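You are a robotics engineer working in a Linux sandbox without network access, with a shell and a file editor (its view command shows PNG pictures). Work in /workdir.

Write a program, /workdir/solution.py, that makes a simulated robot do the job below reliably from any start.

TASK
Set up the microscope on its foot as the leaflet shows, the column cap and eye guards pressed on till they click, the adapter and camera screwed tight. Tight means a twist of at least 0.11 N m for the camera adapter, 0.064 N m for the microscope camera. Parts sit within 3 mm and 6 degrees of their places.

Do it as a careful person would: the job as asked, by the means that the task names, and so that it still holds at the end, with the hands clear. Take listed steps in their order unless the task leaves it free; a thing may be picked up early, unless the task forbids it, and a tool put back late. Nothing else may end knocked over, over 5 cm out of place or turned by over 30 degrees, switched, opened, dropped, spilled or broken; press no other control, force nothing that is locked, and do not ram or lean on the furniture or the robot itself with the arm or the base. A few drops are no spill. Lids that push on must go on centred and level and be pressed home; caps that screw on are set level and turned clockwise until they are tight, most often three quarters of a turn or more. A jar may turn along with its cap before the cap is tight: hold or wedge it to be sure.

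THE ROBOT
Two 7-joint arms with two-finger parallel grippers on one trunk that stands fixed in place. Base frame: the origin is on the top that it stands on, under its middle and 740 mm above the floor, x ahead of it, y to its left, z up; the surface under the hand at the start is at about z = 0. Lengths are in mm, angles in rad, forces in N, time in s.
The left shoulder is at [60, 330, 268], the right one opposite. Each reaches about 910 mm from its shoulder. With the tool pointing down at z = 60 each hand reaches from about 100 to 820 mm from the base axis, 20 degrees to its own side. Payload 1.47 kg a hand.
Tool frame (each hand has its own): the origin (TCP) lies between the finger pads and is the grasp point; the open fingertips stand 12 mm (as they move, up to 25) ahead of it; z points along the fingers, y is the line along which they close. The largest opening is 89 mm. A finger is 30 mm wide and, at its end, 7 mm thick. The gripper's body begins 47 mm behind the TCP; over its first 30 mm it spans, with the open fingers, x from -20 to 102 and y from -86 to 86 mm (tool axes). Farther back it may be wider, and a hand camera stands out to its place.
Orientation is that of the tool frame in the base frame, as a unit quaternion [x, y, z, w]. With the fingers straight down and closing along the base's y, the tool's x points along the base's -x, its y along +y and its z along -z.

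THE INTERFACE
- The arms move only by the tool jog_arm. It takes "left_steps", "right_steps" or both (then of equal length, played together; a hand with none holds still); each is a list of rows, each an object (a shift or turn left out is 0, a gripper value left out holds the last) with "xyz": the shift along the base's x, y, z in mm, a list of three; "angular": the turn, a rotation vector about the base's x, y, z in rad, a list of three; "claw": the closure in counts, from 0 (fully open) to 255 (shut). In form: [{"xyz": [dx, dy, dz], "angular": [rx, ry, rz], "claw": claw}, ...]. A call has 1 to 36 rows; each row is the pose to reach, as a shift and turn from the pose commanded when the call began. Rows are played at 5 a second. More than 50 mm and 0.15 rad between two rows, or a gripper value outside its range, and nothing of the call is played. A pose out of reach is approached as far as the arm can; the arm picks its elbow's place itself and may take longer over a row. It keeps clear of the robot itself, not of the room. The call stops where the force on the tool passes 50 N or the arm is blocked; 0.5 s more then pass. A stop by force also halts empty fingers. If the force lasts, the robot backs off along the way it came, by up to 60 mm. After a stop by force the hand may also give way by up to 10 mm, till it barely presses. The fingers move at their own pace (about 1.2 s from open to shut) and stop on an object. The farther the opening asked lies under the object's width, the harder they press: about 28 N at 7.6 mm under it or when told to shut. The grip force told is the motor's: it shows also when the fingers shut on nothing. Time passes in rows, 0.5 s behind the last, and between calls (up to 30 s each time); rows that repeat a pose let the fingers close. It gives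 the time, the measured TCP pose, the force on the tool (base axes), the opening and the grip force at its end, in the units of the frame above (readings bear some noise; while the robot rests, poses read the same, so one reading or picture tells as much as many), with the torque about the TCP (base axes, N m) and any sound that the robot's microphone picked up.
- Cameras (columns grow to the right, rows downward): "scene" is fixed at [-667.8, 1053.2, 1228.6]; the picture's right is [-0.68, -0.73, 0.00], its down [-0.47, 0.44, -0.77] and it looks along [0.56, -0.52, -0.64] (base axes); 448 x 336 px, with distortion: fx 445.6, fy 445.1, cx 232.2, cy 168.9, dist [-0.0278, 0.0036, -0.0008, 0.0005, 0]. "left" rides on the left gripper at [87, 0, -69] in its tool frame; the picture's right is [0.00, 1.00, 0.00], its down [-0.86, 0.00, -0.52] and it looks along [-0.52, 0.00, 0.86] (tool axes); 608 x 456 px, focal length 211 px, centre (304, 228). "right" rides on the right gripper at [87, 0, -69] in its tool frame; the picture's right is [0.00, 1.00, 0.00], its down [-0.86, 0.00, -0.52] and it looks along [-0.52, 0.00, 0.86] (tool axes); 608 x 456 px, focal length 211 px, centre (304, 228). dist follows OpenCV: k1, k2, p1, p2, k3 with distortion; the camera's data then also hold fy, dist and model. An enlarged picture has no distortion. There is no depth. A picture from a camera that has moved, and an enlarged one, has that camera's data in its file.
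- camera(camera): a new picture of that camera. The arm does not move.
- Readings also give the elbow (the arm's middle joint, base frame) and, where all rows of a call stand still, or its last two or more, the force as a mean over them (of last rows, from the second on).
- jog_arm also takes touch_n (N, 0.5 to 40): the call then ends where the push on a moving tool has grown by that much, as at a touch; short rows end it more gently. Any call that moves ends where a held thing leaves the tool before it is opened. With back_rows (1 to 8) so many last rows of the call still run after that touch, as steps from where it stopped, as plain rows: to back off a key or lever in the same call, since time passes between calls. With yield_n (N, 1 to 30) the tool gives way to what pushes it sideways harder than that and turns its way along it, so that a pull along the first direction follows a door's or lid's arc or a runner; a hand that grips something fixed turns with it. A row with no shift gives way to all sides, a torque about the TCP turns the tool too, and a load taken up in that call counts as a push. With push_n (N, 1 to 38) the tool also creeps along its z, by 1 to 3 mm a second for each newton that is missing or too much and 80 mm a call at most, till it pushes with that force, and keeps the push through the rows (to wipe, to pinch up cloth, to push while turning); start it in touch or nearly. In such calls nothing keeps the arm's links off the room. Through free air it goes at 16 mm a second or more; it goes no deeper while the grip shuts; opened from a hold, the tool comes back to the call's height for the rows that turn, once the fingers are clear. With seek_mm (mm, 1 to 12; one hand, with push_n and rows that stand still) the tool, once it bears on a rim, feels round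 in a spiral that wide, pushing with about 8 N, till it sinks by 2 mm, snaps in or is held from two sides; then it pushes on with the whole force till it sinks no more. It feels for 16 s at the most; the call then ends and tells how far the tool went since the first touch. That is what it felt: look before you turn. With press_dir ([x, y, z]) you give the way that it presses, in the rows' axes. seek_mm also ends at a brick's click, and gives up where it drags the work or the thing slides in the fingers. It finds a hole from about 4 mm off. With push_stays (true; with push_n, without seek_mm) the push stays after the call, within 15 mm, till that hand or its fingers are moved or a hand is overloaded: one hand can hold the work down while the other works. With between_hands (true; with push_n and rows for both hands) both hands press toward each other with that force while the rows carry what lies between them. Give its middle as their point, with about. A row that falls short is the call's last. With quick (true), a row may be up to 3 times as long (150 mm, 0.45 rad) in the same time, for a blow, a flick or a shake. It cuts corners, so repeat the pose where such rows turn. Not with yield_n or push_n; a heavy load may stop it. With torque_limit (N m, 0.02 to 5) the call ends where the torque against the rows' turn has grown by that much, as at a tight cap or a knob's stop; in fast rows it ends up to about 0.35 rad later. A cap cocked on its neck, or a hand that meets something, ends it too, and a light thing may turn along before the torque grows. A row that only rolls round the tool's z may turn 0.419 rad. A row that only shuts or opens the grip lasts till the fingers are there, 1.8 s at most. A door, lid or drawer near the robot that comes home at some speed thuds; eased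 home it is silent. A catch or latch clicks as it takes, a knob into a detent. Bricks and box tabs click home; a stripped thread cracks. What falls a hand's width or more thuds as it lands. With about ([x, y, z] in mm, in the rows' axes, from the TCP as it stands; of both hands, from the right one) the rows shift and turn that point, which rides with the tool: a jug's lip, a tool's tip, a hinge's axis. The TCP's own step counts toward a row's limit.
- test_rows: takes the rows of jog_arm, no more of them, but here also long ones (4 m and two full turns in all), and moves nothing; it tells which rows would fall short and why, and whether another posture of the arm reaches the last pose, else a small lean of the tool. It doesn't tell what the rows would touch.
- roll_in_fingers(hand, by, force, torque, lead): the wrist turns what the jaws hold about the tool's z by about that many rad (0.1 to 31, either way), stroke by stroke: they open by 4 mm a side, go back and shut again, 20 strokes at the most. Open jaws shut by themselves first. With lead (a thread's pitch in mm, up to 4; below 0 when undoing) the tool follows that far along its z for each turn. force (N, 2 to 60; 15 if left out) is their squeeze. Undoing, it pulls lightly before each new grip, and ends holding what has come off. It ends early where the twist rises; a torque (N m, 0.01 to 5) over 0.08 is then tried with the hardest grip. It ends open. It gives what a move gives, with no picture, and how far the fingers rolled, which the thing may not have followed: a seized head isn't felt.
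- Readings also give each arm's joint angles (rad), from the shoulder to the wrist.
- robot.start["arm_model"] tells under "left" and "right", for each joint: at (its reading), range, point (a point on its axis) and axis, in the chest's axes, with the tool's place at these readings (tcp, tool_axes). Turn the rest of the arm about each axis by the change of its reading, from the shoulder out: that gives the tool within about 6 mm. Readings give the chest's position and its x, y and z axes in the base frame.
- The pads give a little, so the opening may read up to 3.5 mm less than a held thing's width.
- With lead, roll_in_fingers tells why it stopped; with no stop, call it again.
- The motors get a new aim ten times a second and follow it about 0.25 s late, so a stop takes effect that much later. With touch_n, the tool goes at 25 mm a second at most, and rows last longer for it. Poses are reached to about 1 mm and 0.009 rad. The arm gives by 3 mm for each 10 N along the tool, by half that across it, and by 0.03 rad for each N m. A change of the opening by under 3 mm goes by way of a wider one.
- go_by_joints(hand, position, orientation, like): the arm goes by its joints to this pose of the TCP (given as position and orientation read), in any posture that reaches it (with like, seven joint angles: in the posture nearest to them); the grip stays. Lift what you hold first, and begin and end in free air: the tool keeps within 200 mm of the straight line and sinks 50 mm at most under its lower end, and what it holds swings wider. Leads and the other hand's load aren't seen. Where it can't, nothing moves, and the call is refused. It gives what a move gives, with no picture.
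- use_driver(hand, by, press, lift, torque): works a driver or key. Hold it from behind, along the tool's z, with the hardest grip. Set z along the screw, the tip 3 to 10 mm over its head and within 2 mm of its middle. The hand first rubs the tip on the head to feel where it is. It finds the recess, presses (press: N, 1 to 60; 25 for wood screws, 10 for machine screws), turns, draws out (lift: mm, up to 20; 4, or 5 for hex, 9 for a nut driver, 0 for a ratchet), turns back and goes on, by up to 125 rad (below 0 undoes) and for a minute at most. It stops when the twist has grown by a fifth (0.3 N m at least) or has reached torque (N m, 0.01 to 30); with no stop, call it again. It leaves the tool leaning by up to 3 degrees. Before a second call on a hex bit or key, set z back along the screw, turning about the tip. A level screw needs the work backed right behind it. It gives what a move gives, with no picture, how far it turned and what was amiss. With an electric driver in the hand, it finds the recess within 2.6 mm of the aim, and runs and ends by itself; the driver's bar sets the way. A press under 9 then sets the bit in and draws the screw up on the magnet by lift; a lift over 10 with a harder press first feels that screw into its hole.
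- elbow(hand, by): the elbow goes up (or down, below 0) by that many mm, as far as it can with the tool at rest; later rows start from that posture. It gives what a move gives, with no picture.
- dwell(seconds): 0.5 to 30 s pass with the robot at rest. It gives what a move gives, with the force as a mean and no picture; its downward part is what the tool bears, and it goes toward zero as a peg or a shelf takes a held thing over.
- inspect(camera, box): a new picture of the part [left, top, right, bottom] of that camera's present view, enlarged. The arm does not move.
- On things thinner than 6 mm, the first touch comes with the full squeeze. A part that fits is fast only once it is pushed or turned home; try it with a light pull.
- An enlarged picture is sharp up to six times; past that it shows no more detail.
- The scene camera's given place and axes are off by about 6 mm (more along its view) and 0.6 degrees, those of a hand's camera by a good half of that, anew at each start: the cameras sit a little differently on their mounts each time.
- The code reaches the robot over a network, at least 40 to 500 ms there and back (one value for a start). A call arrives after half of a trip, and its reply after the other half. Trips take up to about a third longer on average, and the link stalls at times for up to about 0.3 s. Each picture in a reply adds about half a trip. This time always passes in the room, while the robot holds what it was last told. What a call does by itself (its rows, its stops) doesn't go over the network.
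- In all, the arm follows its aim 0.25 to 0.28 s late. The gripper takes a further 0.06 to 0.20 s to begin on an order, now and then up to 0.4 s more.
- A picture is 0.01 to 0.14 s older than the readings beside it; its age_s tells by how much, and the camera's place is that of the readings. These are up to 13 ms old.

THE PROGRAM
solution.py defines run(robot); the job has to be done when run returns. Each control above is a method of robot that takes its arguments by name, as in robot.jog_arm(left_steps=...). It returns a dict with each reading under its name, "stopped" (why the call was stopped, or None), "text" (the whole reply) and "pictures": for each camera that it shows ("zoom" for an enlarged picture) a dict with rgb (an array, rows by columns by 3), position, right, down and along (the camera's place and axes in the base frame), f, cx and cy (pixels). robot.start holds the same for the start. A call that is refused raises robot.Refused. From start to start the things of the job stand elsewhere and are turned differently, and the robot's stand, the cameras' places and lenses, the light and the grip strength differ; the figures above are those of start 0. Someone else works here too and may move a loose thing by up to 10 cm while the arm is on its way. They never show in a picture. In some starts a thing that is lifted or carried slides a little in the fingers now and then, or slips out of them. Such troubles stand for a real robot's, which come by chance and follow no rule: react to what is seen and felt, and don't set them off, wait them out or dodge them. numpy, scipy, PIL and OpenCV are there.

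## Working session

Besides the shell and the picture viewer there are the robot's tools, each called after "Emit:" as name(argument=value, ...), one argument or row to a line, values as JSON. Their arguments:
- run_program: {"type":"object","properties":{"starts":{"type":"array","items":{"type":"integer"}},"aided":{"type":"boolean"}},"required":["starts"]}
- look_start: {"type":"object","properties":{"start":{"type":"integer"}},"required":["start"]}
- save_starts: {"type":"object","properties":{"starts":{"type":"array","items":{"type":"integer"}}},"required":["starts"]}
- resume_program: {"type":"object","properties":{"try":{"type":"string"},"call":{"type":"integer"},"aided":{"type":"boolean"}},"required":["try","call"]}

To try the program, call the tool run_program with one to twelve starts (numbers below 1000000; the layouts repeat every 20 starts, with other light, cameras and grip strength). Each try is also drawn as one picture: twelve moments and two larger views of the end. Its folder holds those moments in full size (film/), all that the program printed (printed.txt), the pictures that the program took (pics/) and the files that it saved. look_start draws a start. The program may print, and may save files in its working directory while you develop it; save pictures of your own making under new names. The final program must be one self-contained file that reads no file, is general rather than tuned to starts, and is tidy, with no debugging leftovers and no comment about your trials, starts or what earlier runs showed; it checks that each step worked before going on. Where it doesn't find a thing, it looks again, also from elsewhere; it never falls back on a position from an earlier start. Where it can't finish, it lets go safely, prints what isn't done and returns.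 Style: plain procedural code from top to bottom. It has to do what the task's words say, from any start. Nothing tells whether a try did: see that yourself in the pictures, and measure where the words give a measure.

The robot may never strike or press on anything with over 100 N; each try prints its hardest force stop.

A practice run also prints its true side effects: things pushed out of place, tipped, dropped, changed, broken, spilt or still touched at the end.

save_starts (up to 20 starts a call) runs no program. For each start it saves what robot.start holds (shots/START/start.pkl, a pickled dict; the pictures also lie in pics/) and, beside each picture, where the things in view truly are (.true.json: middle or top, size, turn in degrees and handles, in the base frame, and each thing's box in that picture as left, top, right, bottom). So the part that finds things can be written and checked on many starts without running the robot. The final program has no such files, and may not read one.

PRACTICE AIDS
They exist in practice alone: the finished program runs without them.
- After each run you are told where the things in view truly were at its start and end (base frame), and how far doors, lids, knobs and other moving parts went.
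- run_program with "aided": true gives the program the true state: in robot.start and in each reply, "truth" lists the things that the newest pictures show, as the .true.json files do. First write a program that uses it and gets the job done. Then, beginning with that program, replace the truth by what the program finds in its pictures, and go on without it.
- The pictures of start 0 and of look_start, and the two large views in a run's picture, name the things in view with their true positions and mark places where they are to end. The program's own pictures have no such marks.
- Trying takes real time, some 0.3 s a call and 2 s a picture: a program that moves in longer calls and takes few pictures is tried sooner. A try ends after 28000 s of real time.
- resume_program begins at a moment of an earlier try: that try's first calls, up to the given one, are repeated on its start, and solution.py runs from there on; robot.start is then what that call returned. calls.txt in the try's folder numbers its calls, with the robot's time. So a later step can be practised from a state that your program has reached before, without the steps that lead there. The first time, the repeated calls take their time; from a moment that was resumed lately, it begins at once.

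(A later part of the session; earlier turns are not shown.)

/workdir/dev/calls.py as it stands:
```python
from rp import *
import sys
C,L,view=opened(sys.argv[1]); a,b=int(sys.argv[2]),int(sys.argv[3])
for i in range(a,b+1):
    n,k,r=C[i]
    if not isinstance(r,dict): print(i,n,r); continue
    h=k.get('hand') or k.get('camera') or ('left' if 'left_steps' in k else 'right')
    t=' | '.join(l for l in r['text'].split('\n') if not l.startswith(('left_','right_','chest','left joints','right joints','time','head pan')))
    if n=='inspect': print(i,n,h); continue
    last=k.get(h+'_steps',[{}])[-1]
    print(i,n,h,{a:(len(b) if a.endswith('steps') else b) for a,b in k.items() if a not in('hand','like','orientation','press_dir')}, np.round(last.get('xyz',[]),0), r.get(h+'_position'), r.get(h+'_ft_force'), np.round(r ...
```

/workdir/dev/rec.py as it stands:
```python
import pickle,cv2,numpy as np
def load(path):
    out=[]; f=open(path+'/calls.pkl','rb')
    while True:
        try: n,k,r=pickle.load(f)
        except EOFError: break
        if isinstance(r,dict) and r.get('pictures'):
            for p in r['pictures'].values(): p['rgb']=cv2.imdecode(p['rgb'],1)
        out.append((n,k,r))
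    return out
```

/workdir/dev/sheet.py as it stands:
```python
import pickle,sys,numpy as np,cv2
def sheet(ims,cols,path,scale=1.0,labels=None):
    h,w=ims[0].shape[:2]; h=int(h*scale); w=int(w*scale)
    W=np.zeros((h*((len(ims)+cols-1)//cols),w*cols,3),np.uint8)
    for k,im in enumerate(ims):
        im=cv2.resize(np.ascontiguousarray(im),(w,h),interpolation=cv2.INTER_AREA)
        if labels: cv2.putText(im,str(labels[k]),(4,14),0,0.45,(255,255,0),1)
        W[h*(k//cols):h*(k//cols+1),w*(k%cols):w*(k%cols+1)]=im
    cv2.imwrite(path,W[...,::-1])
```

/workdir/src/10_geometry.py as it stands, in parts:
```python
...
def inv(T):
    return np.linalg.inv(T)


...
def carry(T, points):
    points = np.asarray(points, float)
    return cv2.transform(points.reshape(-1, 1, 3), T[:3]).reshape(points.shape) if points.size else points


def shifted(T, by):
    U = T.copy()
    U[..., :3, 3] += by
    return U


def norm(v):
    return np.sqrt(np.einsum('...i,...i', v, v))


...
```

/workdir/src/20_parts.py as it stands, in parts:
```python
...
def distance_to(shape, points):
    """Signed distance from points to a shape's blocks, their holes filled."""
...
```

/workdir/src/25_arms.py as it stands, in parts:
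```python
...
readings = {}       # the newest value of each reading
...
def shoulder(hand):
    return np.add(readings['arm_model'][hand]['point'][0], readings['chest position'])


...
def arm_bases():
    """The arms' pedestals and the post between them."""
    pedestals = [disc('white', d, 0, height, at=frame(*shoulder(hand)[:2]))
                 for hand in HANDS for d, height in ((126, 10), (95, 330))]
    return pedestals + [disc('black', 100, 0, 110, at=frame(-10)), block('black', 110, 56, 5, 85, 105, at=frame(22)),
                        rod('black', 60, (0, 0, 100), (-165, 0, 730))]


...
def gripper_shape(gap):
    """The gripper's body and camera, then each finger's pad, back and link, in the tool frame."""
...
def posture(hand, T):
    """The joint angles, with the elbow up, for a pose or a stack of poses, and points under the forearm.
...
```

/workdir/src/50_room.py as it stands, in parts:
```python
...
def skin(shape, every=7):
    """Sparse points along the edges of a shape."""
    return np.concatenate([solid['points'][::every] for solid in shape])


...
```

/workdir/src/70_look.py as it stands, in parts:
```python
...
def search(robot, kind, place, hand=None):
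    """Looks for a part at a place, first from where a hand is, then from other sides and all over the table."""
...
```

```bash
cd /workdir/dev && cat data.py && cat > r1.py <<'E'
from rp import *
import pickle
C=load('/workdir/runs/027_start106'); readings.update(C[0][2])
d=pickle.load(open('../runs/027_start106/reach.pkl','rb'))
print(shoulder('left'),shoulder('right'))
for hand,z,tilt,az,roll,n,poses,text in d:
    if hand!='left': continue
    m=re.search(r'\(row (\d+): (.*?);',text)
    if m:
        k=int(m.group(1))-1; why=m.group(2)[:28]
    else: k=len(poses); why='ok'
    if k<n: print(hand,z,tilt,az,roll,'lead',why); continue
    T=poses[k-1]; j,u=posture(hand,T)
    fl=T[:3,3]-247*T[:3,2]-shoulder(hand)
    print(z,tilt,az,roll,'last ok r',round(norm(T[:2,3]-shoulder(hand)[:2])),why,np.round(j,2).tolist(),np.round(fl).tolist())
E
python r1.py
```

```text
import sys,glob,pickle; sys.path.insert(0,'/workdir/dev')
from rec import load
from sheet import sheet
for f in sorted(glob.glob('/workdir/src/*.py')): exec(compile(open(f).read(),f,'exec'))
NAMES={'microscope foot':'foot','board clamp':'clamp','practice board':'board','spot lamp':'lamp','microscope column':'column','spacer sleeve':'sleeve','focus bracket':'bracket','column cap':'cap','zoom body':'zoom','prism head':'head','microscope eyepiece':'eyepiece','eye guard':'guard','camera adapter':'adapter','microscope camera':'camera'}
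OFF={'lamp':(-7.5,0),'bracket':(0,53.7),'head':(0,4.9)}
def true_things(C):
    d={}
    for n,k,r in C:
        if isinstance(r,dict):
            for t in r.get('truth',[]):
                if t['name'] in NAMES:
                    kind=NAMES[t['name']]; c=t['centre']
                    if not any(kk==kind and np.hypot(cc[0]-c[0],cc[1]-c[1])<5 for kk,cc in d):
                        d[kind,tuple(c)]=frame(c[0],c[1],12 if kind=='board' else 0,t['yaw'])@frame(*OFF.get(kind,(0,0)))
    return [(k[0],T) for k,T in d.items()]
def survey_data(path):
    C=load(path); rd=dict(C[0][2]); pics=[]
    for n,k,r in C[1:]:
        if n in('camera','inspect'):
            pics.append((k['camera'],list(r['pictures'].values())[0],dict(rd)))
        elif isinstance(r,dict): rd.update(r)
    return C[0][2],pics,true_things(C)
[ 60. 330. 268.] [  60. -330.  268.]
20 0 0 90 last ok r 180 joint 4 at its end (1 is at  [0.0, -0.56, -0.0, 3.26, 0.0, 0.44, 1.57] [180.0, 0.0, -1.0]
20 0 0 180 last ok r 180 joint 4 at its end (1 is at  [0.0, -0.56, -0.0, 3.26, 0.0, 0.44, 0.0] [180.0, 0.0, -1.0]
20 0 0 270 last ok r 180 joint 4 at its end (1 is at  [0.0, -0.56, -0.0, 3.26, 0.0, 0.44, -1.57] [180.0, 0.0, -1.0]
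20 20 0 180 last ok r 100 the arm would meet the robot [0.0, -0.6, -0.0, 3.23, 0.0, 0.86, 0.0] [184.0, 0.0, -16.0]
20 20 45 0 last ok r 120 the arm would meet the robot [-0.25, -0.55, -0.0, 3.21, 0.25, 0.8, -2.81] [180.0, 60.0, -16.0]
20 20 45 180 last ok r 140 the arm would meet the robot [-0.22, -0.43, -0.0, 3.15, 0.28, 0.75, 0.33] [200.0, 60.0, -16.0]
20 20 -45 0 last ok r 140 the arm would meet the robot [0.22, -0.43, -0.0, 3.15, -0.28, 0.75, 2.81] [200.0, -60.0, -16.0]
20 20 -45 180 last ok r 130 the arm would meet the robot [0.23, -0.49, -0.0, 3.18, -0.26, 0.77, -0.33] [190.0, -60.0, -16.0]
20 20 90 0 last ok r 180 the arm would meet the robot [-0.25, -0.42, -0.0, 3.16, 0.65, 0.58, -2.39] [180.0, 84.0, -16.0]
20 20 90 180 last ok r 170 the arm would meet the robot [-0.27, -0.48, -0.0, 3.2, 0.62, 0.61, 0.76] [170.0, 84.0, -16.0]
20 20 -90 0 last ok r 180 the arm would meet the robot [0.25, -0.42, -0.0, 3.16, -0.65, 0.58, 2.39] [180.0, -84.0, -16.0]
20 20 -90 180 last ok r 180 the arm would meet the robot [0.25, -0.42, -0.0, 3.16, -0.65, 0.58, -0.75] [180.0, -84.0, -16.0]
20 40 0 180 last ok r 80 the arm would meet the robot [0.0, -0.14, -0.0, 3.0, 0.0, 0.98, 0.0] [239.0, 0.0, -59.0]
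20 40 45 180 last ok r 120 the arm would meet the robot [-0.4, -0.08, -0.0, 2.93, 0.3, 0.97, 0.13] [232.0, 112.0, -59.0]
20 40 -45 180 last ok r 120 the arm would meet the robot [0.4, -0.08, -0.0, 2.93, -0.3, 0.97, -0.13] [232.0, -112.0, -59.0]
20 40 90 0 last ok r 160 the arm would meet the robot [-0.64, -0.15, -0.0, 3.03, 0.73, 0.88, -2.86] [160.0, 159.0, -59.0]
20 40 90 180 last ok r 160 the arm would meet the robot [-0.64, -0.15, -0.0, 3.03, 0.73, 0.88, 0.28] [160.0, 159.0, -59.0]
20 40 -90 0 last ok r 160 the arm would meet the robot [0.64, -0.15, -0.0, 3.03, -0.73, 0.88, 2.86] [160.0, -159.0, -59.0]
20 40 -90 180 last ok r 160 the arm would meet the robot [0.64, -0.15, -0.0, 3.03, -0.73, 0.88, -0.28] [160.0, -159.0, -59.0]
20 60 0 180 last ok r 80 the arm would meet the robot [0.0, 0.27, 0.0, 2.72, 0.0, 1.2, 0.0] [294.0, 0.0, -124.0]
20 60 45 180 last ok r 120 the arm would meet the robot [-0.49, 0.3, 0.0, 2.67, 0.28, 1.22, 0.06] [271.0, 151.0, -124.0]
20 60 -45 180 last ok r 120 the arm would meet the robot [0.49, 0.3, 0.0, 2.67, -0.28, 1.22, -0.06] [271.0, -151.0, -124.0]
20 60 90 180 last ok r 150 the arm would meet the robot [-0.88, 0.22, 0.0, 2.82, 0.65, 1.13, 0.07] [150.0, 214.0, -124.0]
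20 60 -90 180 last ok r 150 the arm would meet the robot [0.88, 0.22, 0.0, 2.82, -0.65, 1.13, -0.07] [150.0, -214.0, -124.0]
20 80 0 180 last ok r 80 the arm would meet the robot [0.0, 0.62, 0.0, 2.46, 0.0, 1.45, 0.0] [323.0, 0.0, -205.0]
20 80 45 180 last ok r 130 the arm would meet the robot [-0.51, 0.65, 0.0, 2.38, 0.27, 1.5, 0.03] [302.0, 172.0, -205.0]
20 80 -45 180 last ok r 130 the arm would meet the robot [0.51, 0.65, 0.0, 2.38, -0.27, 1.5, -0.03] [302.0, -172.0, -205.0]
20 80 90 180 last ok r 150 the arm would meet the robot [-0.99, 0.59, 0.0, 2.58, 0.58, 1.37, -0.01] [150.0, 243.0, -205.0]
20 80 -90 180 last ok r 150 the arm would meet the robot [0.99, 0.59, 0.0, 2.58, -0.58, 1.37, 0.01] [150.0, -243.0, -205.0]
90 0 0 90 last ok r 160 the arm would meet the robot [0.0, -1.23, -0.0, 3.25, 0.0, 1.12, 1.57] [160.0, 0.0, 69.0]
90 0 0 180 last ok r 150 joint 2, 4 at its end (1 is  [0.0, -1.35, -0.0, 3.28, 0.0, 1.21, 0.0] [150.0, 0.0, 69.0]
90 0 0 270 last ok r 160 the arm would meet the robot [0.0, -1.23, -0.0, 3.25, 0.0, 1.12, -1.57] [160.0, 0.0, 69.0]
90 20 0 180 last ok r 100 the arm would meet the robot [0.0, -0.98, -0.0, 3.14, 0.0, 1.33, 0.0] [184.0, 0.0, 54.0]
90 20 45 0 last ok r 130 the arm would meet the robot [-0.28, -0.87, -0.0, 3.11, 0.18, 1.22, -2.73] [190.0, 60.0, 54.0]
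90 20 45 180 last ok r 130 the arm would meet the robot [-0.28, -0.87, -0.0, 3.11, 0.18, 1.22, 0.41] [190.0, 60.0, 54.0]
90 20 -45 0 last ok r 130 the arm would meet the robot [0.28, -0.87, -0.0, 3.11, -0.18, 1.22, 2.73] [190.0, -60.0, 54.0]
90 20 -45 180 last ok r 130 the arm would meet the robot [0.28, -0.87, -0.0, 3.11, -0.18, 1.22, -0.41] [190.0, -60.0, 54.0]
90 20 90 0 last ok r 160 the arm would meet the robot [-0.42, -1.0, -0.0, 3.18, 0.36, 1.13, -2.18] [160.0, 84.0, 54.0]
90 20 90 180 last ok r 160 the arm would meet the robot [-0.42, -1.0, -0.0, 3.18, 0.36, 1.13, 0.96] [160.0, 84.0, 54.0]
90 20 -90 0 last ok r 160 the arm would meet the robot [0.42, -1.0, -0.0, 3.18, -0.36, 1.13, 2.18] [160.0, -84.0, 54.0]
90 20 -90 180 last ok r 160 the arm would meet the robot [0.42, -1.0, -0.0, 3.18, -0.36, 1.13, -0.96] [160.0, -84.0, 54.0]
90 40 0 180 last ok r 80 the arm would meet the robot [0.0, -0.49, -0.0, 2.97, 0.0, 1.36, 0.0] [239.0, 0.0, 11.0]
90 40 45 0 last ok r 130 the arm would meet the robot [-0.41, -0.36, -0.0, 2.88, 0.24, 1.29, -2.92] [242.0, 112.0, 11.0]
90 40 45 180 last ok r 130 the arm would meet the robot [-0.41, -0.36, -0.0, 2.88, 0.24, 1.29, 0.22] [242.0, 112.0, 11.0]
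90 40 -45 0 last ok r 130 the arm would meet the robot [0.41, -0.36, -0.0, 2.88, -0.24, 1.29, 2.92] [242.0, -112.0, 11.0]
90 40 -45 180 last ok r 130 the arm would meet the robot [0.41, -0.36, -0.0, 2.88, -0.24, 1.29, -0.22] [242.0, -112.0, 11.0]
90 40 90 0 last ok r 150 the arm would meet the robot [-0.76, -0.58, -0.0, 3.05, 0.52, 1.24, -2.64] [150.0, 159.0, 11.0]
90 40 90 180 last ok r 150 the arm would meet the robot [-0.76, -0.58, -0.0, 3.05, 0.52, 1.24, 0.5] [150.0, 159.0, 11.0]
90 40 -90 0 last ok r 150 the arm would meet the robot [0.76, -0.58, -0.0, 3.05, -0.52, 1.24, 2.64] [150.0, -159.0, 11.0]
90 40 -90 180 last ok r 150 the arm would meet the robot [0.76, -0.58, -0.0, 3.05, -0.52, 1.24, -0.5] [150.0, -159.0, 11.0]
90 60 0 180 last ok r 80 the arm would meet the robot [0.0, -0.02, -0.0, 2.75, 0.0, 1.46, 0.0] [294.0, 0.0, -54.0]
90 60 45 180 last ok r 120 the arm would meet the robot [-0.5, 0.03, 0.0, 2.69, 0.25, 1.46, 0.12] [271.0, 151.0, -54.0]
90 60 -45 180 last ok r 130 the arm would meet the robot [0.49, 0.05, 0.0, 2.66, -0.26, 1.46, -0.12] [281.0, -151.0, -54.0]
90 60 90 0 last ok r 150 the arm would meet the robot [-0.93, -0.11, -0.0, 2.86, 0.56, 1.37, -2.91] [150.0, 214.0, -54.0]
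90 60 90 180 last ok r 150 the arm would meet the robot [-0.93, -0.11, -0.0, 2.86, 0.56, 1.37, 0.23] [150.0, 214.0, -54.0]
90 60 -90 0 last ok r 150 the arm would meet the robot [0.93, -0.11, -0.0, 2.86, -0.56, 1.37, 2.91] [150.0, -214.0, -54.0]
90 60 -90 180 last ok r 150 the arm would meet the robot [0.93, -0.11, -0.0, 2.86, -0.56, 1.37, -0.23] [150.0, -214.0, -54.0]
90 80 0 180 last ok r 80 the arm would meet the robot [0.0, 0.37, 0.0, 2.54, 0.0, 1.63, 0.0] [323.0, 0.0, -135.0]
90 80 45 180 last ok r 120 the arm would meet the robot [-0.54, 0.39, 0.0, 2.48, 0.25, 1.65, 0.06] [292.0, 172.0, -135.0]
90 80 -45 180 last ok r 130 the arm would meet the robot [0.52, 0.41, 0.0, 2.45, -0.26, 1.66, -0.07] [302.0, -172.0, -135.0]
90 80 90 180 last ok r 150 the arm would meet the robot [-1.01, 0.3, 0.0, 2.67, 0.55, 1.54, 0.09] [150.0, 243.0, -135.0]
90 80 -90 180 last ok r 150 the arm would meet the robot [1.01, 0.3, 0.0, 2.67, -0.55, 1.54, -0.09] [150.0, -243.0, -135.0]
170 0 0 90 last ok r 150 the arm would meet the robot [0.0, -1.36, -0.0, 3.05, 0.0, 1.45, 1.57] [150.0, 0.0, 149.0]
170 0 0 180 last ok r 130 the arm would meet the robot [0.0, -1.5, -0.0, 3.08, 0.0, 1.57, 0.0] [130.0, 0.0, 149.0]
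170 0 0 270 last ok r 160 the arm would meet the robot [0.0, -1.29, -0.0, 3.03, 0.0, 1.4, -1.57] [160.0, 0.0, 149.0]
170 20 0 180 last ok r 100 the arm would meet the robot [0.0, -1.1, -0.0, 2.95, 0.0, 1.64, 0.0] [184.0, 0.0, 134.0]
170 20 45 0 last ok r 120 the arm would meet the robot [-0.32, -1.08, -0.0, 2.95, 0.15, 1.58, -2.7] [180.0, 60.0, 134.0]
170 20 45 180 last ok r 120 the arm would meet the robot [-0.32, -1.08, -0.0, 2.95, 0.15, 1.58, 0.44] [180.0, 60.0, 134.0]
170 20 -45 0 last ok r 120 the arm would meet the robot [0.32, -1.08, -0.0, 2.95, -0.15, 1.58, 2.7] [180.0, -60.0, 134.0]
170 20 -45 180 last ok r 120 the arm would meet the robot [0.32, -1.08, -0.0, 2.95, -0.15, 1.58, -0.44] [180.0, -60.0, 134.0]
170 20 90 0 last ok r 140 the arm would meet the robot [-0.53, -1.25, -0.0, 3.03, 0.3, 1.55, -2.16] [140.0, 84.0, 134.0]
170 20 90 180 last ok r 140 the arm would meet the robot [-0.53, -1.25, -0.0, 3.03, 0.3, 1.55, 0.98] [140.0, 84.0, 134.0]
170 20 -90 0 last ok r 140 the arm would meet the robot [0.53, -1.25, -0.0, 3.03, -0.3, 1.55, 2.16] [140.0, -84.0, 134.0]
170 20 -90 180 last ok r 150 the arm would meet the robot [0.5, -1.2, -0.0, 3.01, -0.31, 1.5, -1.01] [150.0, -84.0, 134.0]
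170 40 0 180 last ok r 70 ok [0.0, -0.76, -0.0, 2.87, 0.0, 1.73, 0.0] [229.0, 0.0, 91.0]
170 40 45 0 last ok r 120 the arm would meet the robot [-0.45, -0.62, -0.0, 2.79, 0.21, 1.64, -2.87] [232.0, 112.0, 91.0]
170 40 45 180 last ok r 110 the arm would meet the robot [-0.47, -0.66, -0.0, 2.82, 0.2, 1.66, 0.26] [222.0, 112.0, 91.0]
170 40 -45 0 last ok r 110 the arm would meet the robot [0.47, -0.66, -0.0, 2.82, -0.2, 1.66, 2.88] [222.0, -112.0, 91.0]
170 40 -45 180 last ok r 110 the arm would meet the robot [0.47, -0.66, -0.0, 2.82, -0.2, 1.66, -0.26] [222.0, -112.0, 91.0]
170 40 90 0 last ok r 140 the arm would meet the robot [-0.86, -0.87, -0.0, 2.95, 0.44, 1.63, -2.53] [140.0, 159.0, 91.0]
170 40 90 180 last ok r 140 the arm would meet the robot [-0.86, -0.87, -0.0, 2.95, 0.44, 1.63, 0.61] [140.0, 159.0, 91.0]
170 40 -90 0 last ok r 140 the arm would meet the robot [0.86, -0.87, -0.0, 2.95, -0.44, 1.63, 2.53] [140.0, -159.0, 91.0]
170 40 -90 180 last ok r 140 the arm would meet the robot [0.86, -0.87, -0.0, 2.95, -0.44, 1.63, -0.61] [140.0, -159.0, 91.0]
170 60 0 180 last ok r 70 ok [0.0, -0.31, -0.0, 2.72, 0.0, 1.78, 0.0] [284.0, 0.0, 26.0]
170 60 45 0 last ok r 110 the arm would meet the robot [-0.53, -0.25, -0.0, 2.67, 0.22, 1.75, -2.97] [261.0, 151.0, 26.0]
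170 60 45 180 last ok r 110 the arm would meet the robot [-0.53, -0.25, -0.0, 2.67, 0.22, 1.75, 0.17] [261.0, 151.0, 26.0]
170 60 -45 0 last ok r 110 the arm would meet the robot [0.53, -0.25, -0.0, 2.67, -0.22, 1.75, 2.97] [261.0, -151.0, 26.0]
170 60 -45 180 last ok r 110 the arm would meet the robot [0.53, -0.25, -0.0, 2.67, -0.22, 1.75, -0.17] [261.0, -151.0, 26.0]
170 60 90 0 last ok r 140 the arm would meet the robot [-1.01, -0.44, -0.0, 2.84, 0.48, 1.7, -2.77] [140.0, 214.0, 26.0]
170 60 90 180 last ok r 140 the arm would meet the robot [-1.01, -0.44, -0.0, 2.84, 0.48, 1.7, 0.37] [140.0, 214.0, 26.0]
170 60 -90 0 last ok r 140 the arm would meet the robot [1.01, -0.44, -0.0, 2.84, -0.48, 1.7, 2.77] [140.0, -214.0, 26.0]
170 60 -90 180 last ok r 140 the arm would meet the robot [1.01, -0.44, -0.0, 2.84, -0.48, 1.7, -0.37] [140.0, -214.0, 26.0]
170 80 0 180 last ok r 70 ok [0.0, 0.07, 0.0, 2.59, 0.0, 1.87, 0.0] [313.0, 0.0, -55.0]
170 80 45 0 last ok r 110 the arm would meet the robot [-0.56, 0.12, 0.0, 2.54, 0.23, 1.87, -3.03] [282.0, 172.0, -55.0]
170 80 45 180 last ok r 110 the arm would meet the robot [-0.56, 0.12, 0.0, 2.54, 0.23, 1.87, 0.11] [282.0, 172.0, -55.0]
170 80 -45 0 last ok r 110 the arm would meet the robot [0.56, 0.12, 0.0, 2.54, -0.23, 1.87, 3.03] [282.0, -172.0, -55.0]
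170 80 -45 180 last ok r 110 the arm would meet the robot [0.56, 0.12, 0.0, 2.54, -0.23, 1.87, -0.11] [282.0, -172.0, -55.0]
170 80 90 0 last ok r 130 the arm would meet the robot [-1.11, -0.04, -0.0, 2.74, 0.47, 1.79, -2.94] [130.0, 243.0, -55.0]
170 80 90 180 last ok r 130 the arm would meet the robot [-1.11, -0.04, -0.0, 2.74, 0.47, 1.79, 0.2] [130.0, 243.0, -55.0]
170 80 -90 0 last ok r 130 the arm would meet the robot [1.11, -0.04, -0.0, 2.74, -0.47, 1.79, 2.94] [130.0, -243.0, -55.0]
170 80 -90 180 last ok r 130 the arm would meet the robot [1.11, -0.04, -0.0, 2.74, -0.47, 1.79, -0.2] [130.0, -243.0, -55.0]
260 0 0 90 last ok r 130 the arm would meet the robot [0.0, -1.35, -0.0, 2.78, 0.0, 1.71, 1.57] [130.0, 0.0, 239.0]
260 0 0 180 last ok r 80 the arm would meet the robot [0.0, -1.57, -0.0, 2.8, 0.0, 1.91, 0.0] [80.0, 0.0, 239.0]
260 0 0 270 last ok r 140 the arm would meet the robot [0.0, -1.31, -0.0, 2.78, 0.0, 1.67, -1.57] [140.0, 0.0, 239.0]
260 20 0 180 last ok r 80 the arm would meet the robot [0.0, -1.16, -0.0, 2.71, 0.0, 1.94, 0.0] [164.0, 0.0, 224.0]
260 20 45 0 last ok r 110 the arm would meet the robot [-0.35, -1.1, -0.0, 2.7, 0.15, 1.86, -2.7] [170.0, 60.0, 224.0]
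260 20 45 180 last ok r 120 the arm would meet the robot [-0.33, -1.06, -0.0, 2.69, 0.15, 1.83, 0.46] [180.0, 60.0, 224.0]
260 20 -45 0 last ok r 110 the arm would meet the robot [0.35, -1.1, -0.0, 2.7, -0.15, 1.86, 2.7] [170.0, -60.0, 224.0]
260 20 -45 180 last ok r 110 the arm would meet the robot [0.35, -1.1, -0.0, 2.7, -0.15, 1.86, -0.44] [170.0, -60.0, 224.0]
260 20 90 0 last ok r 140 the arm would meet the robot [-0.56, -1.19, -0.0, 2.75, 0.3, 1.76, -2.12] [140.0, 84.0, 224.0]
260 20 90 180 last ok r 130 the arm would meet the robot [-0.6, -1.23, -0.0, 2.76, 0.29, 1.8, 0.99] [130.0, 84.0, 224.0]
260 20 -90 0 last ok r 130 the arm would meet the robot [0.6, -1.23, -0.0, 2.76, -0.29, 1.8, 2.15] [130.0, -84.0, 224.0]
260 20 -90 180 last ok r 140 the arm would meet the robot [0.56, -1.19, -0.0, 2.75, -0.3, 1.76, -1.02] [140.0, -84.0, 224.0]
260 40 0 180 last ok r 90 the arm would meet the robot [0.0, -0.74, -0.0, 2.6, 0.0, 1.99, 0.0] [249.0, 0.0, 181.0]
260 40 45 0 last ok r 110 the arm would meet the robot [-0.49, -0.75, -0.0, 2.61, 0.2, 1.95, -2.84] [222.0, 112.0, 181.0]
260 40 45 180 last ok r 120 the arm would meet the robot [-0.47, -0.71, -0.0, 2.59, 0.21, 1.93, 0.32] [232.0, 112.0, 181.0]
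260 40 -45 0 last ok r 110 the arm would meet the robot [0.49, -0.75, -0.0, 2.61, -0.2, 1.95, 2.84] [222.0, -112.0, 181.0]
260 40 -45 180 last ok r 120 the arm would meet the robot [0.47, -0.71, -0.0, 2.59, -0.21, 1.93, -0.32] [232.0, -112.0, 181.0]
260 40 90 0 last ok r 140 the arm would meet the robot [-0.9, -0.94, -0.0, 2.72, 0.44, 1.9, -2.44] [140.0, 159.0, 181.0]
260 40 90 180 last ok r 140 the arm would meet the robot [-0.9, -0.94, -0.0, 2.72, 0.44, 1.9, 0.7] [140.0, 159.0, 181.0]
260 40 -90 0 last ok r 130 the arm would meet the robot [0.94, -0.96, -0.0, 2.73, -0.42, 1.94, 2.48] [130.0, -159.0, 181.0]
260 40 -90 180 last ok r 140 the arm would meet the robot [0.9, -0.94, -0.0, 2.72, -0.44, 1.9, -0.7] [140.0, -159.0, 181.0]
260 60 0 180 last ok r 80 the arm would meet the robot [0.0, -0.45, -0.0, 2.54, 0.0, 2.09, 0.0] [294.0, 0.0, 116.0]
260 60 45 0 last ok r 110 the arm would meet the robot [-0.55, -0.42, -0.0, 2.53, 0.23, 2.06, -2.92] [261.0, 151.0, 116.0]
260 60 45 180 last ok r 120 the arm would meet the robot [-0.54, -0.39, -0.0, 2.51, 0.24, 2.05, 0.24] [271.0, 151.0, 116.0]
260 60 -45 0 last ok r 110 the arm would meet the robot [0.55, -0.42, -0.0, 2.53, -0.23, 2.06, 2.92] [261.0, -151.0, 116.0]
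260 60 -45 180 last ok r 120 the arm would meet the robot [0.54, -0.39, -0.0, 2.51, -0.24, 2.05, -0.24] [271.0, -151.0, 116.0]
260 60 90 0 last ok r 140 the arm would meet the robot [-1.05, -0.63, -0.0, 2.7, 0.49, 2.01, -2.64] [140.0, 214.0, 116.0]
260 60 90 180 last ok r 140 the arm would meet the robot [-1.05, -0.63, -0.0, 2.7, 0.49, 2.01, 0.5] [140.0, 214.0, 116.0]
260 60 -90 0 last ok r 150 the arm would meet the robot [1.02, -0.61, -0.0, 2.68, -0.52, 1.99, 2.62] [150.0, -214.0, 116.0]
260 60 -90 180 last ok r 140 the arm would meet the robot [1.05, -0.63, -0.0, 2.7, -0.49, 2.01, -0.5] [140.0, -214.0, 116.0]
260 80 0 180 last ok r 80 the arm would meet the robot [0.0, -0.13, -0.0, 2.49, 0.0, 2.18, 0.0] [323.0, 0.0, 35.0]
260 80 45 0 last ok r 120 the arm would meet the robot [-0.56, -0.09, -0.0, 2.45, 0.26, 2.16, -2.96] [292.0, 172.0, 35.0]
260 80 45 180 last ok r 110 the arm would meet the robot [-0.58, -0.12, -0.0, 2.48, 0.25, 2.16, 0.17] [282.0, 172.0, 35.0]
260 80 -45 0 last ok r 120 the arm would meet the robot [0.56, -0.09, -0.0, 2.45, -0.26, 2.16, 2.96] [292.0, -172.0, 35.0]
260 80 -45 180 last ok r 110 the arm would meet the robot [0.58, -0.12, -0.0, 2.48, -0.25, 2.16, -0.17] [282.0, -172.0, 35.0]
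260 80 90 0 last ok r 140 the arm would meet the robot [-1.12, -0.31, -0.0, 2.67, 0.52, 2.09, -2.78] [140.0, 243.0, 35.0]
260 80 90 180 last ok r 140 the arm would meet the robot [-1.12, -0.31, -0.0, 2.67, 0.52, 2.09, 0.36] [140.0, 243.0, 35.0]
260 80 -90 0 last ok r 140 the arm would meet the robot [1.12, -0.31, -0.0, 2.67, -0.52, 2.09, 2.78] [140.0, -243.0, 35.0]
260 80 -90 180 last ok r 140 the arm would meet the robot [1.12, -0.31, -0.0, 2.67, -0.52, 2.09, -0.36] [140.0, -243.0, 35.0]
340 0 0 90 last ok r 70 ok [0.0, -0.88, -0.0, 2.41, 3.14, 1.61, -1.57] [70.0, 0.0, 319.0]
340 0 0 180 last ok r 70 ok [0.0, -0.88, -0.0, 2.41, 3.14, 1.61, -3.14] [70.0, 0.0, 319.0]
340 0 0 270 last ok r 70 ok [0.0, -0.88, -0.0, 2.41, 3.14, 1.61, 1.57] [70.0, 0.0, 319.0]
340 20 0 180 last ok r 70 ok [0.0, -1.09, -0.0, 2.45, 0.0, 2.13, 0.0] [154.0, 0.0, 304.0]
340 20 45 0 last ok r 70 ok [-0.45, -1.13, -0.0, 2.46, 0.11, 2.14, -2.79] [130.0, 60.0, 304.0]
340 20 45 180 last ok r 70 ok [-0.45, -1.13, -0.0, 2.46, 0.11, 2.14, 0.35] [130.0, 60.0, 304.0]
340 20 -45 0 last ok r 70 ok [0.45, -1.13, -0.0, 2.46, -0.11, 2.14, 2.79] [130.0, -60.0, 304.0]
340 20 -45 180 last ok r 70 ok [0.45, -1.13, -0.0, 2.46, -0.11, 2.14, -0.35] [130.0, -60.0, 304.0]
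340 20 90 0 last ok r 70 ok [-0.2, -1.15, -0.0, 2.46, -0.69, 1.88, -3.07] [70.0, 84.0, 304.0]
340 20 90 180 last ok r 70 ok [-0.2, -1.15, -0.0, 2.46, -0.69, 1.88, 0.07] [70.0, 84.0, 304.0]
340 20 -90 0 last ok r 70 ok [0.2, -1.15, -0.0, 2.46, 0.69, 1.88, 3.07] [70.0, -84.0, 304.0]
340 20 -90 180 last ok r 70 ok [0.2, -1.15, -0.0, 2.46, 0.69, 1.88, -0.07] [70.0, -84.0, 304.0]
340 40 0 180 last ok r 70 ok [0.0, -0.8, -0.0, 2.4, 0.0, 2.24, 0.0] [229.0, 0.0, 261.0]
340 40 45 0 last ok r 70 ok [-0.59, -0.86, -0.0, 2.43, 0.16, 2.25, -2.89] [182.0, 112.0, 261.0]
340 40 45 180 last ok r 70 ok [-0.59, -0.86, -0.0, 2.43, 0.16, 2.25, 0.25] [182.0, 112.0, 261.0]
340 40 -45 0 last ok r 70 ok [0.59, -0.86, -0.0, 2.43, -0.16, 2.25, 2.89] [182.0, -112.0, 261.0]
340 40 -45 180 last ok r 70 ok [0.59, -0.86, -0.0, 2.43, -0.16, 2.25, -0.25] [182.0, -112.0, 261.0]
340 40 90 0 last ok r 70 ok [-1.22, -1.02, -0.0, 2.5, 0.26, 2.3, -2.72] [70.0, 159.0, 261.0]
340 40 90 180 last ok r 70 ok [-1.22, -1.02, -0.0, 2.5, 0.26, 2.3, 0.42] [70.0, 159.0, 261.0]
340 40 -90 0 last ok r 70 ok [1.22, -1.02, -0.0, 2.5, -0.26, 2.3, 2.72] [70.0, -159.0, 261.0]
340 40 -90 180 last ok r 70 ok [1.22, -1.02, -0.0, 2.5, -0.26, 2.3, -0.42] [70.0, -159.0, 261.0]
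340 60 0 180 last ok r 70 ok [0.0, -0.54, -0.0, 2.38, 0.0, 2.35, 0.0] [284.0, 0.0, 196.0]
340 60 45 0 last ok r 70 ok [-0.63, -0.6, -0.0, 2.43, 0.18, 2.35, -2.94] [221.0, 151.0, 196.0]
340 60 45 180 last ok r 70 ok [-0.63, -0.6, -0.0, 2.43, 0.18, 2.35, 0.2] [221.0, 151.0, 196.0]
340 60 -45 0 last ok r 70 ok [0.63, -0.6, -0.0, 2.43, -0.18, 2.35, 2.94] [221.0, -151.0, 196.0]
340 60 -45 180 last ok r 70 ok [0.63, -0.6, -0.0, 2.43, -0.18, 2.35, -0.2] [221.0, -151.0, 196.0]
340 60 90 0 last ok r 70 ok [-1.32, -0.77, -0.0, 2.54, 0.3, 2.39, -2.8] [70.0, 214.0, 196.0]
340 60 90 180 last ok r 70 ok [-1.32, -0.77, -0.0, 2.54, 0.3, 2.39, 0.34] [70.0, 214.0, 196.0]
340 60 -90 0 last ok r 70 ok [1.32, -0.77, -0.0, 2.54, -0.3, 2.39, 2.8] [70.0, -214.0, 196.0]
340 60 -90 180 last ok r 70 ok [1.32, -0.77, -0.0, 2.54, -0.3, 2.39, -0.34] [70.0, -214.0, 196.0]
340 80 0 180 last ok r 70 ok [0.0, -0.29, -0.0, 2.39, 0.0, 2.44, 0.0] [313.0, 0.0, 115.0]
340 80 45 0 last ok r 70 ok [-0.66, -0.36, -0.0, 2.45, 0.19, 2.43, -2.97] [242.0, 172.0, 115.0]
340 80 45 180 last ok r 70 ok [-0.66, -0.36, -0.0, 2.45, 0.19, 2.43, 0.17] [242.0, 172.0, 115.0]
340 80 -45 0 last ok r 70 ok [0.66, -0.36, -0.0, 2.45, -0.19, 2.43, 2.97] [242.0, -172.0, 115.0]
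340 80 -45 180 last ok r 70 ok [0.66, -0.36, -0.0, 2.45, -0.19, 2.43, -0.17] [242.0, -172.0, 115.0]
340 80 90 0 last ok r 70 ok [-1.36, -0.53, -0.0, 2.59, 0.32, 2.45, -2.86] [70.0, 243.0, 115.0]
340 80 90 180 last ok r 70 ok [-1.36, -0.53, -0.0, 2.59, 0.32, 2.45, 0.28] [70.0, 243.0, 115.0]
340 80 -90 0 last ok r 70 ok [1.36, -0.53, -0.0, 2.59, -0.32, 2.45, 2.86] [70.0, -243.0, 115.0]
340 80 -90 180 last ok r 70 ok [1.36, -0.53, -0.0, 2.59, -0.32, 2.45, -0.28] [70.0, -243.0, 115.0]
```

```bash
cd /workdir/dev && cat > r2.py <<'E'
from rp import *
import pickle
C=load('/workdir/runs/027_start106'); readings.update(C[0][2])
d=pickle.load(open('../runs/027_start106/reach.pkl','rb'))
from collections import defaultdict
R=defaultdict(list)
for hand,z,tilt,az,roll,n,poses,text in d:
    m=re.search(r'\(row (\d+): (.*?); short by ([\d.]+)',text)
    if not m: continue
    k=int(m.group(1))-1; why=m.group(2)[:28]
    if k<n or 'body' not in why: continue
    T=shifted(poses[k],[float(m.group(3)),0,0])
    pts=carry(T,skin(gripper_shape(50),3))
    dist=distance_to(arm_bases(),pts); p=carry(inv(T),pts[dist.argmin()])
    R[tilt,abs(az),roll%180].append((z,round(dist.min()),np.round(p).astype(int).tolist()))
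for k in sorted(R): 
    print(k,{z:sorted(set(x[1] for x in R[k] if x[0]==z)) for z in (20,90,170,260)}, R[k][0][2])
E
python r2.py; python lg.py 026_start106 'STEP 5 ' 1 14 260; python lg.py 026_start108 'STEP 15 ' 1 30 260
```

```text
144 STEP 5 column 03:32:13 cpu 82 rss 282
144 PLAN column 0.1 left [0,0,170][0,0,180] None False
150 seen column [259,734,0][118,0,0.0] 0.22 (0.33 2.65)
152 recognise column (([263,774,194][142,0,180] 1.12
153 recognise column (([249,635,21][-90,56,-90] 1.11
159 confirm [258,609,18][0.7,-89,-90] 0.19 0.89
163 confirm [350,605,21][0,56,-90] 0.35 0.78
169 recognise column (([260,778,17][-174,-89,-94] 1.12
170 recognise column (([351,633,21][0.2,56,-90] 1.03
176 confirm [260,783,18][-167,-89,-102] 0.15 0.7
180 confirm [351,623,21][0.1,56,-90] 0.27 0.7
185 recognise column (([323,715,194][-94,0,180] 1.09
190 confirm [351,602,12][-179,18,90] 0.25 0.76
195 recognise column (([278,686,0.0][20,0,0] 1.12
111 lines
532 STEP 15 adapter 03:49:50 cpu 302 rss 281
532 PLAN adapter 3.82 right [0,3.7,30][-90,30,-180] (adapter [410,90,0.0][-150,0,0.0]) False
534 UNREACHABLE right [139,-266,30][47,30,-180] right hand would fall short: row 18 (row 18: the arm would meet the robot's body; short by 70.0 mm and 0.0 rad; another posture of the arm reaches the last pose)
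539 seen adapter [141,-263,0.0][134,0,0.0] 0.78 (0.28 2.59)
540 MISSED adapter None [-0.74,-0.77,49] 46.0
542 PLAN adapter 6.45 right [0,3.7,30][-90,30,-180] (adapter [410,90,0.0][-150,0,0.0]) False
544 UNREACHABLE right [142,-266,30][92,30,-180] right hand would fall short: row 20,21,22,23,24,25,26,27 (row 20: the arm would meet the robot's body; short by 18.0 mm and 0.0 rad; no clear posture reaches the last pose from here)
547 UNREACHABLE right [142,-266,30][92,30,-180] right hand would fall short: row 18,19,20,21 (row 18: the arm would meet the robot's body; short by 53.0 mm and 0.0 rad; no clear posture reaches the last pose from here)
547 PLAN adapter 8.0 right [0,3.7,30][-90,30,-180] (adapter [410,90,0.0][-150,0,0.0]) False
552 seen adapter [141,-263,0.0][143,0,0.0] 0.79 (1.08 5.6)
555 gripped [05,-0.34,-0.46] 31.5 25.8 [-0.3,-0.2,0.5]
557 travel right [412,86,65][120,29,-179] False None [-273,-352,-23] [0.83,-0.43,09,3.07,09,1.03,0]
559 untangled right [239,-619,400][-90,-0.2,-180] [-0.99,-0.43,02,1.96,01,1.61,0.57]
564 held adapter [2.0,0.2,-2.2][-0.2,0.4,0.2] 0.79
565 set down adapter [410,89,1.0][-149,-0.1,-0.1] 0.99 stopped in row 13 (right hand): TOUCH
567 PLAN adapter 0.12 right [0,0,36][15,0,180] None False
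573 seen adapter [411,88,0.0][-17,0,0.0] 0.8 (2.27 2.13)
575 gripped [-0.27,-0.26,-0.15] 31.7 26.2 [0,-0.4,0.5]
579 held adapter [1.0,0.1,-1.5][-0.4,-0.5,0.2] 0.86
579 measured zoom [0,0,0.0][0,0,0] 0.0
579 measured head [0.1,-0.3,0][0,0,0.0] 0.03
582 held adapter [0.4,-0.1,-0.2][0,-0.4,0] 0.85
583 set down adapter [232,-48,2.0][-75,0.2,0.2] 2.0 stopped in row 12 (right hand): TOUCH
588 travel right [409,-288,215][-60,0,180] False None [-4.8,-2.53,-9.4] [0.2,-0.37,08,2.47,04,1.07,1.2]
590 untangled right [239,-620,400][-90,0,-180] [-0.99,-0.43,02,1.96,01,1.61,0.56]
593 measured foot [-0.8,-3.3,0.1][-0.5,-0.2,-0.1] 0.1
606 recognise foot (([451,-361,0.0][-16,0,0] 1.56
611 confirm [450,-361,0.1][-16,0,0] 0.5 1.2
611 PLAN adapter 0.32 right [0,0,36][-90,0,180] None False
616 seen adapter [232,-47,0.1][169,0,0.0] 0.81 (3.67 4.63)
111 lines
```

```bash
cd /workdir/dev && sed -i "s/'body' not in why/'meet' not in why/" r2.py && python r2.py; python calls.py 026_start108 533 559 200 | cut -c1-330
```

```text
(0, 0, 0) {20: [], 90: [], 170: [22, 23], 260: [8]} [-60, 1, -80]
(0, 0, 90) {20: [], 90: [41], 170: [27, 29, 35, 36], 260: [7, 11, 17, 21]} [0, -72, -54]
(20, 0, 0) {20: [17], 90: [17], 170: [19, 21], 260: [16, 17]} [-16, -27, 22]
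(20, 45, 0) {20: [20, 21, 23, 33, 36], 90: [28, 43, 44], 170: [20, 21, 23, 30, 31, 32], 260: [23, 24, 28, 31, 32]} [15, 34, 22]
(20, 90, 0) {20: [51, 52, 55, 56, 57, 58], 90: [37, 39, 40, 45, 49], 170: [21, 22, 25, 26, 30, 31], 260: [9, 11, 13, 15, 18, 21, 22]} [11, 72, -54]
(40, 0, 0) {20: [-1], 90: [15, 17], 170: [], 260: [15, 16]} [-9, -25, 22]
(40, 45, 0) {20: [15, 17], 90: [37, 38, 39, 41], 170: [20, 21, 22, 23, 25, 27], 260: [21, 25, 26, 28, 29, 31]} [-15, -32, 22]
(40, 90, 0) {20: [43, 44, 45, 46], 90: [29, 31, 33, 35], 170: [24, 25, 26], 260: [18, 19, 20, 22, 23, 27]} [11, 72, -54]
(60, 0, 0) {20: [-2, 2], 90: [12, 13], 170: [], 260: [13, 14]} [-3, -25, 22]
(60, 45, 0) {20: [16, 17, 19], 90: [34, 35], 170: [18, 21, 22, 23, 24], 260: [20, 25, 27, 30]} [-11, -34, 22]
(60, 90, 0) {20: [40, 41], 90: [35, 36], 170: [26, 27, 28, 30], 260: [28, 30, 31, 34, 35, 36]} [11, -65, -45]
(80, 0, 0) {20: [3], 90: [13], 170: [], 260: [13]} [7, 25, 22]
(80, 45, 0) {20: [23, 24], 90: [34, 36], 170: [20, 22, 23, 24, 26], 260: [22, 25, 26, 27, 28, 31]} [1, -34, 22]
(80, 90, 0) {20: [29, 30], 90: [41], 170: [31, 32], 260: [35, 36, 38, 39, 45]} [11, -72, -54]
533 test_rows right {'right_steps': 24} [ 154.  315. -297.] None None [] None every row is in reach
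534 test_rows right {'right_steps': 18} [-118.  -38. -297.] None None [] None right hand would fall short: row 18 (row 18: the arm would meet the robot's body; short by 70.0 mm and 0.0 rad; another posture of the arm reaches the last pose)
535 jog_arm right {'right_steps': 19} [ -18. -392.   12.] [240.5, -619.5, 341.2] [-0.8, 0.0, 0.5] [-0.09, -0.64, -0.65, 2.14, -0.37, 1.53, 0.94] 88.8 
536 test_rows right {'right_steps': 20} [-101.  353. -311.] None None [] None every row is in reach
537 jog_arm right {'right_steps': 20} [  6. 303.   0.] [245.9, -316.9, 339.9] [-0.5, 0.0, 0.1] [0.5, -0.75, -0.31, 2.28, -0.08, 1.9, 0.31] 46.0 
538 jog_arm right {'right_steps': 17} [-107.   51. -234.] [139.7, -265.1, 104.5] [-0.2, -0.8, -0.7] [0.84, -0.7, -0.09, 2.99, -0.08, 1.37, 0.0] 46.0 
539 inspect right
540 jog_arm right {'right_steps': 17, 'touch_n': 6} [ -0.  -1. -74.] [138.6, -266.5, 80.0] [-0.4, 0.5, -0.7] [0.83, -0.62, -0.09, 3.04, -0.09, 1.25, -0.01] 46.0 right hand out of reach, approached as far as the arm can: row 8 (row 8: the arm would meet the robot's body; short by 6.0 mm and 0.0 rad)
541 jog_arm right {'right_steps': 1} [0. 0. 0.] [138.6, -266.5, 80.0] [0.0, 0.8, 0.8] [0.83, -0.62, -0.09, 3.04, -0.09, 1.25, -0.01] 56.0 
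542 jog_arm right {'right_steps': 3} [ 1.  1. 26.] [140.7, -264.6, 104.9] [-0.5, -0.8, 0.2] [0.85, -0.7, -0.11, 2.99, -0.09, 1.37, -0.0] 56.0 
543 test_rows right {'right_steps': 15} [271. 351. -74.] None None [] None every row is in reach
544 test_rows right {'right_steps': 27} [  1.  -2. -74.] None None [] None right hand would fall short: row 20, 21, 22, 23, 24, 25, 26, 27 (row 20: the arm would meet the robot's body; short by 18.0 mm and 0.0 rad; no clear posture reaches the last pose from here)
545 jog_arm right {'right_steps': 20} [ 148. -131.  235.] [289.1, -396.0, 339.5] [-0.4, -0.1, -0.2] [0.32, -0.7, -0.43, 2.23, -0.16, 1.77, 0.53] 88.9 
546 jog_arm right {'right_steps': 12} [ -49. -224.    0.] [238.7, -619.0, 339.4] [0.0, -0.4, 1.0] [-0.09, -0.65, -0.66, 2.15, -0.38, 1.53, 0.95] 88.9 
547 test_rows right {'right_steps': 21} [ -97.  352. -309.] None None [] None right hand would fall short: row 18, 19, 20, 21 (row 18: the arm would meet the robot's body; short by 53.0 mm and 0.0 rad; no clear posture reaches the last pose from here)
548 test_rows right {'right_steps': 25} [ 173.  706. -309.] None None [] None every row is in reach
549 test_rows right {'right_steps': 20} [ -99.  353. -309.] None None [] None every row is in reach
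550 jog_arm right {'right_steps': 20} [  8. 303.   0.] [246.7, -315.9, 340.7] [-0.6, 0.4, -0.6] [0.51, -0.75, -0.31, 2.28, -0.09, 1.9, 0.33] 46.7 
551 jog_arm right {'right_steps': 17} [-107.   50. -235.] [139.5, -267.0, 107.4] [0.0, 0.8, 0.2] [0.84, -0.71, -0.09, 2.99, -0.09, 1.38, -0.01] 46.7 
552 inspect right
553 jog_arm right {'right_steps': 17, 'touch_n': 6} [ -1.   0. -77.] [138.9, -266.1, 29.2] [-0.7, 0.3, -0.7] [0.83, -0.36, -0.1, 3.08, -0.09, 0.95, -0.0] 46.7 
554 jog_arm right {'right_steps': 1} [-0. -0.  1.] [138.6, -266.9, 30.0] [-0.6, -0.7, -0.6] [0.83, -0.37, -0.1, 3.08, -0.1, 0.96, -0.0] 46.7 
555 jog_arm right {'right_steps': 1} [0. 0. 0.] [138.6, -266.9, 30.1] [-0.3, -0.2, 0.5] [0.83, -0.37, -0.1, 3.08, -0.1, 0.96, -0.0] 31.5 
556 jog_arm right {'right_steps': 4} [ 0.  0. 30.] [138.4, -266.5, 42.1] [0.3, 0.4, -1.0] [0.83, -0.43, -0.09, 3.07, -0.09, 1.03, -0.0] 31.5 right hand out of reach, approached as far as the arm can: row 2 (row 2: the arm would meet the robot's body; short by 5.0 mm and 0.0 rad)
557 jog_arm right {'right_steps': 20} [274. 353. 233.] [138.4, -266.4, 41.9] [-0.5, 0.3, -0.5] [0.83, -0.43, -0.09, 3.07, -0.09, 1.03, -0.0] 31.5 right hand out of reach, approached as far as the arm can: row 1 (row 1: the arm would meet the robot's body; short by 38.0 mm and 0.0 rad)
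558 jog_arm right {'right_steps': 9} [  0.   0. 358.] [138.4, -266.4, 41.9] [0.4, -0.1, -1.1] [0.83, -0.43, -0.09, 3.07, -0.09, 1.03, -0.0] 31.5 right hand out of reach, approached as far as the arm can: row 1 (row 1: the arm would meet the robot's body; short by 39.0 mm and 0.0 rad)
559 go_by_joints right {'position': [240.0, -620.0, 400.0]} [] [239.6, -619.6, 400.5] [0.2, 1.1, -0.5] [-0.99, -0.43, -0.02, 1.96, -0.01, 1.61, 0.57] 31.5 the right wrist leant on something, up to 29 N | heard: thud, thud, thud, thud
```

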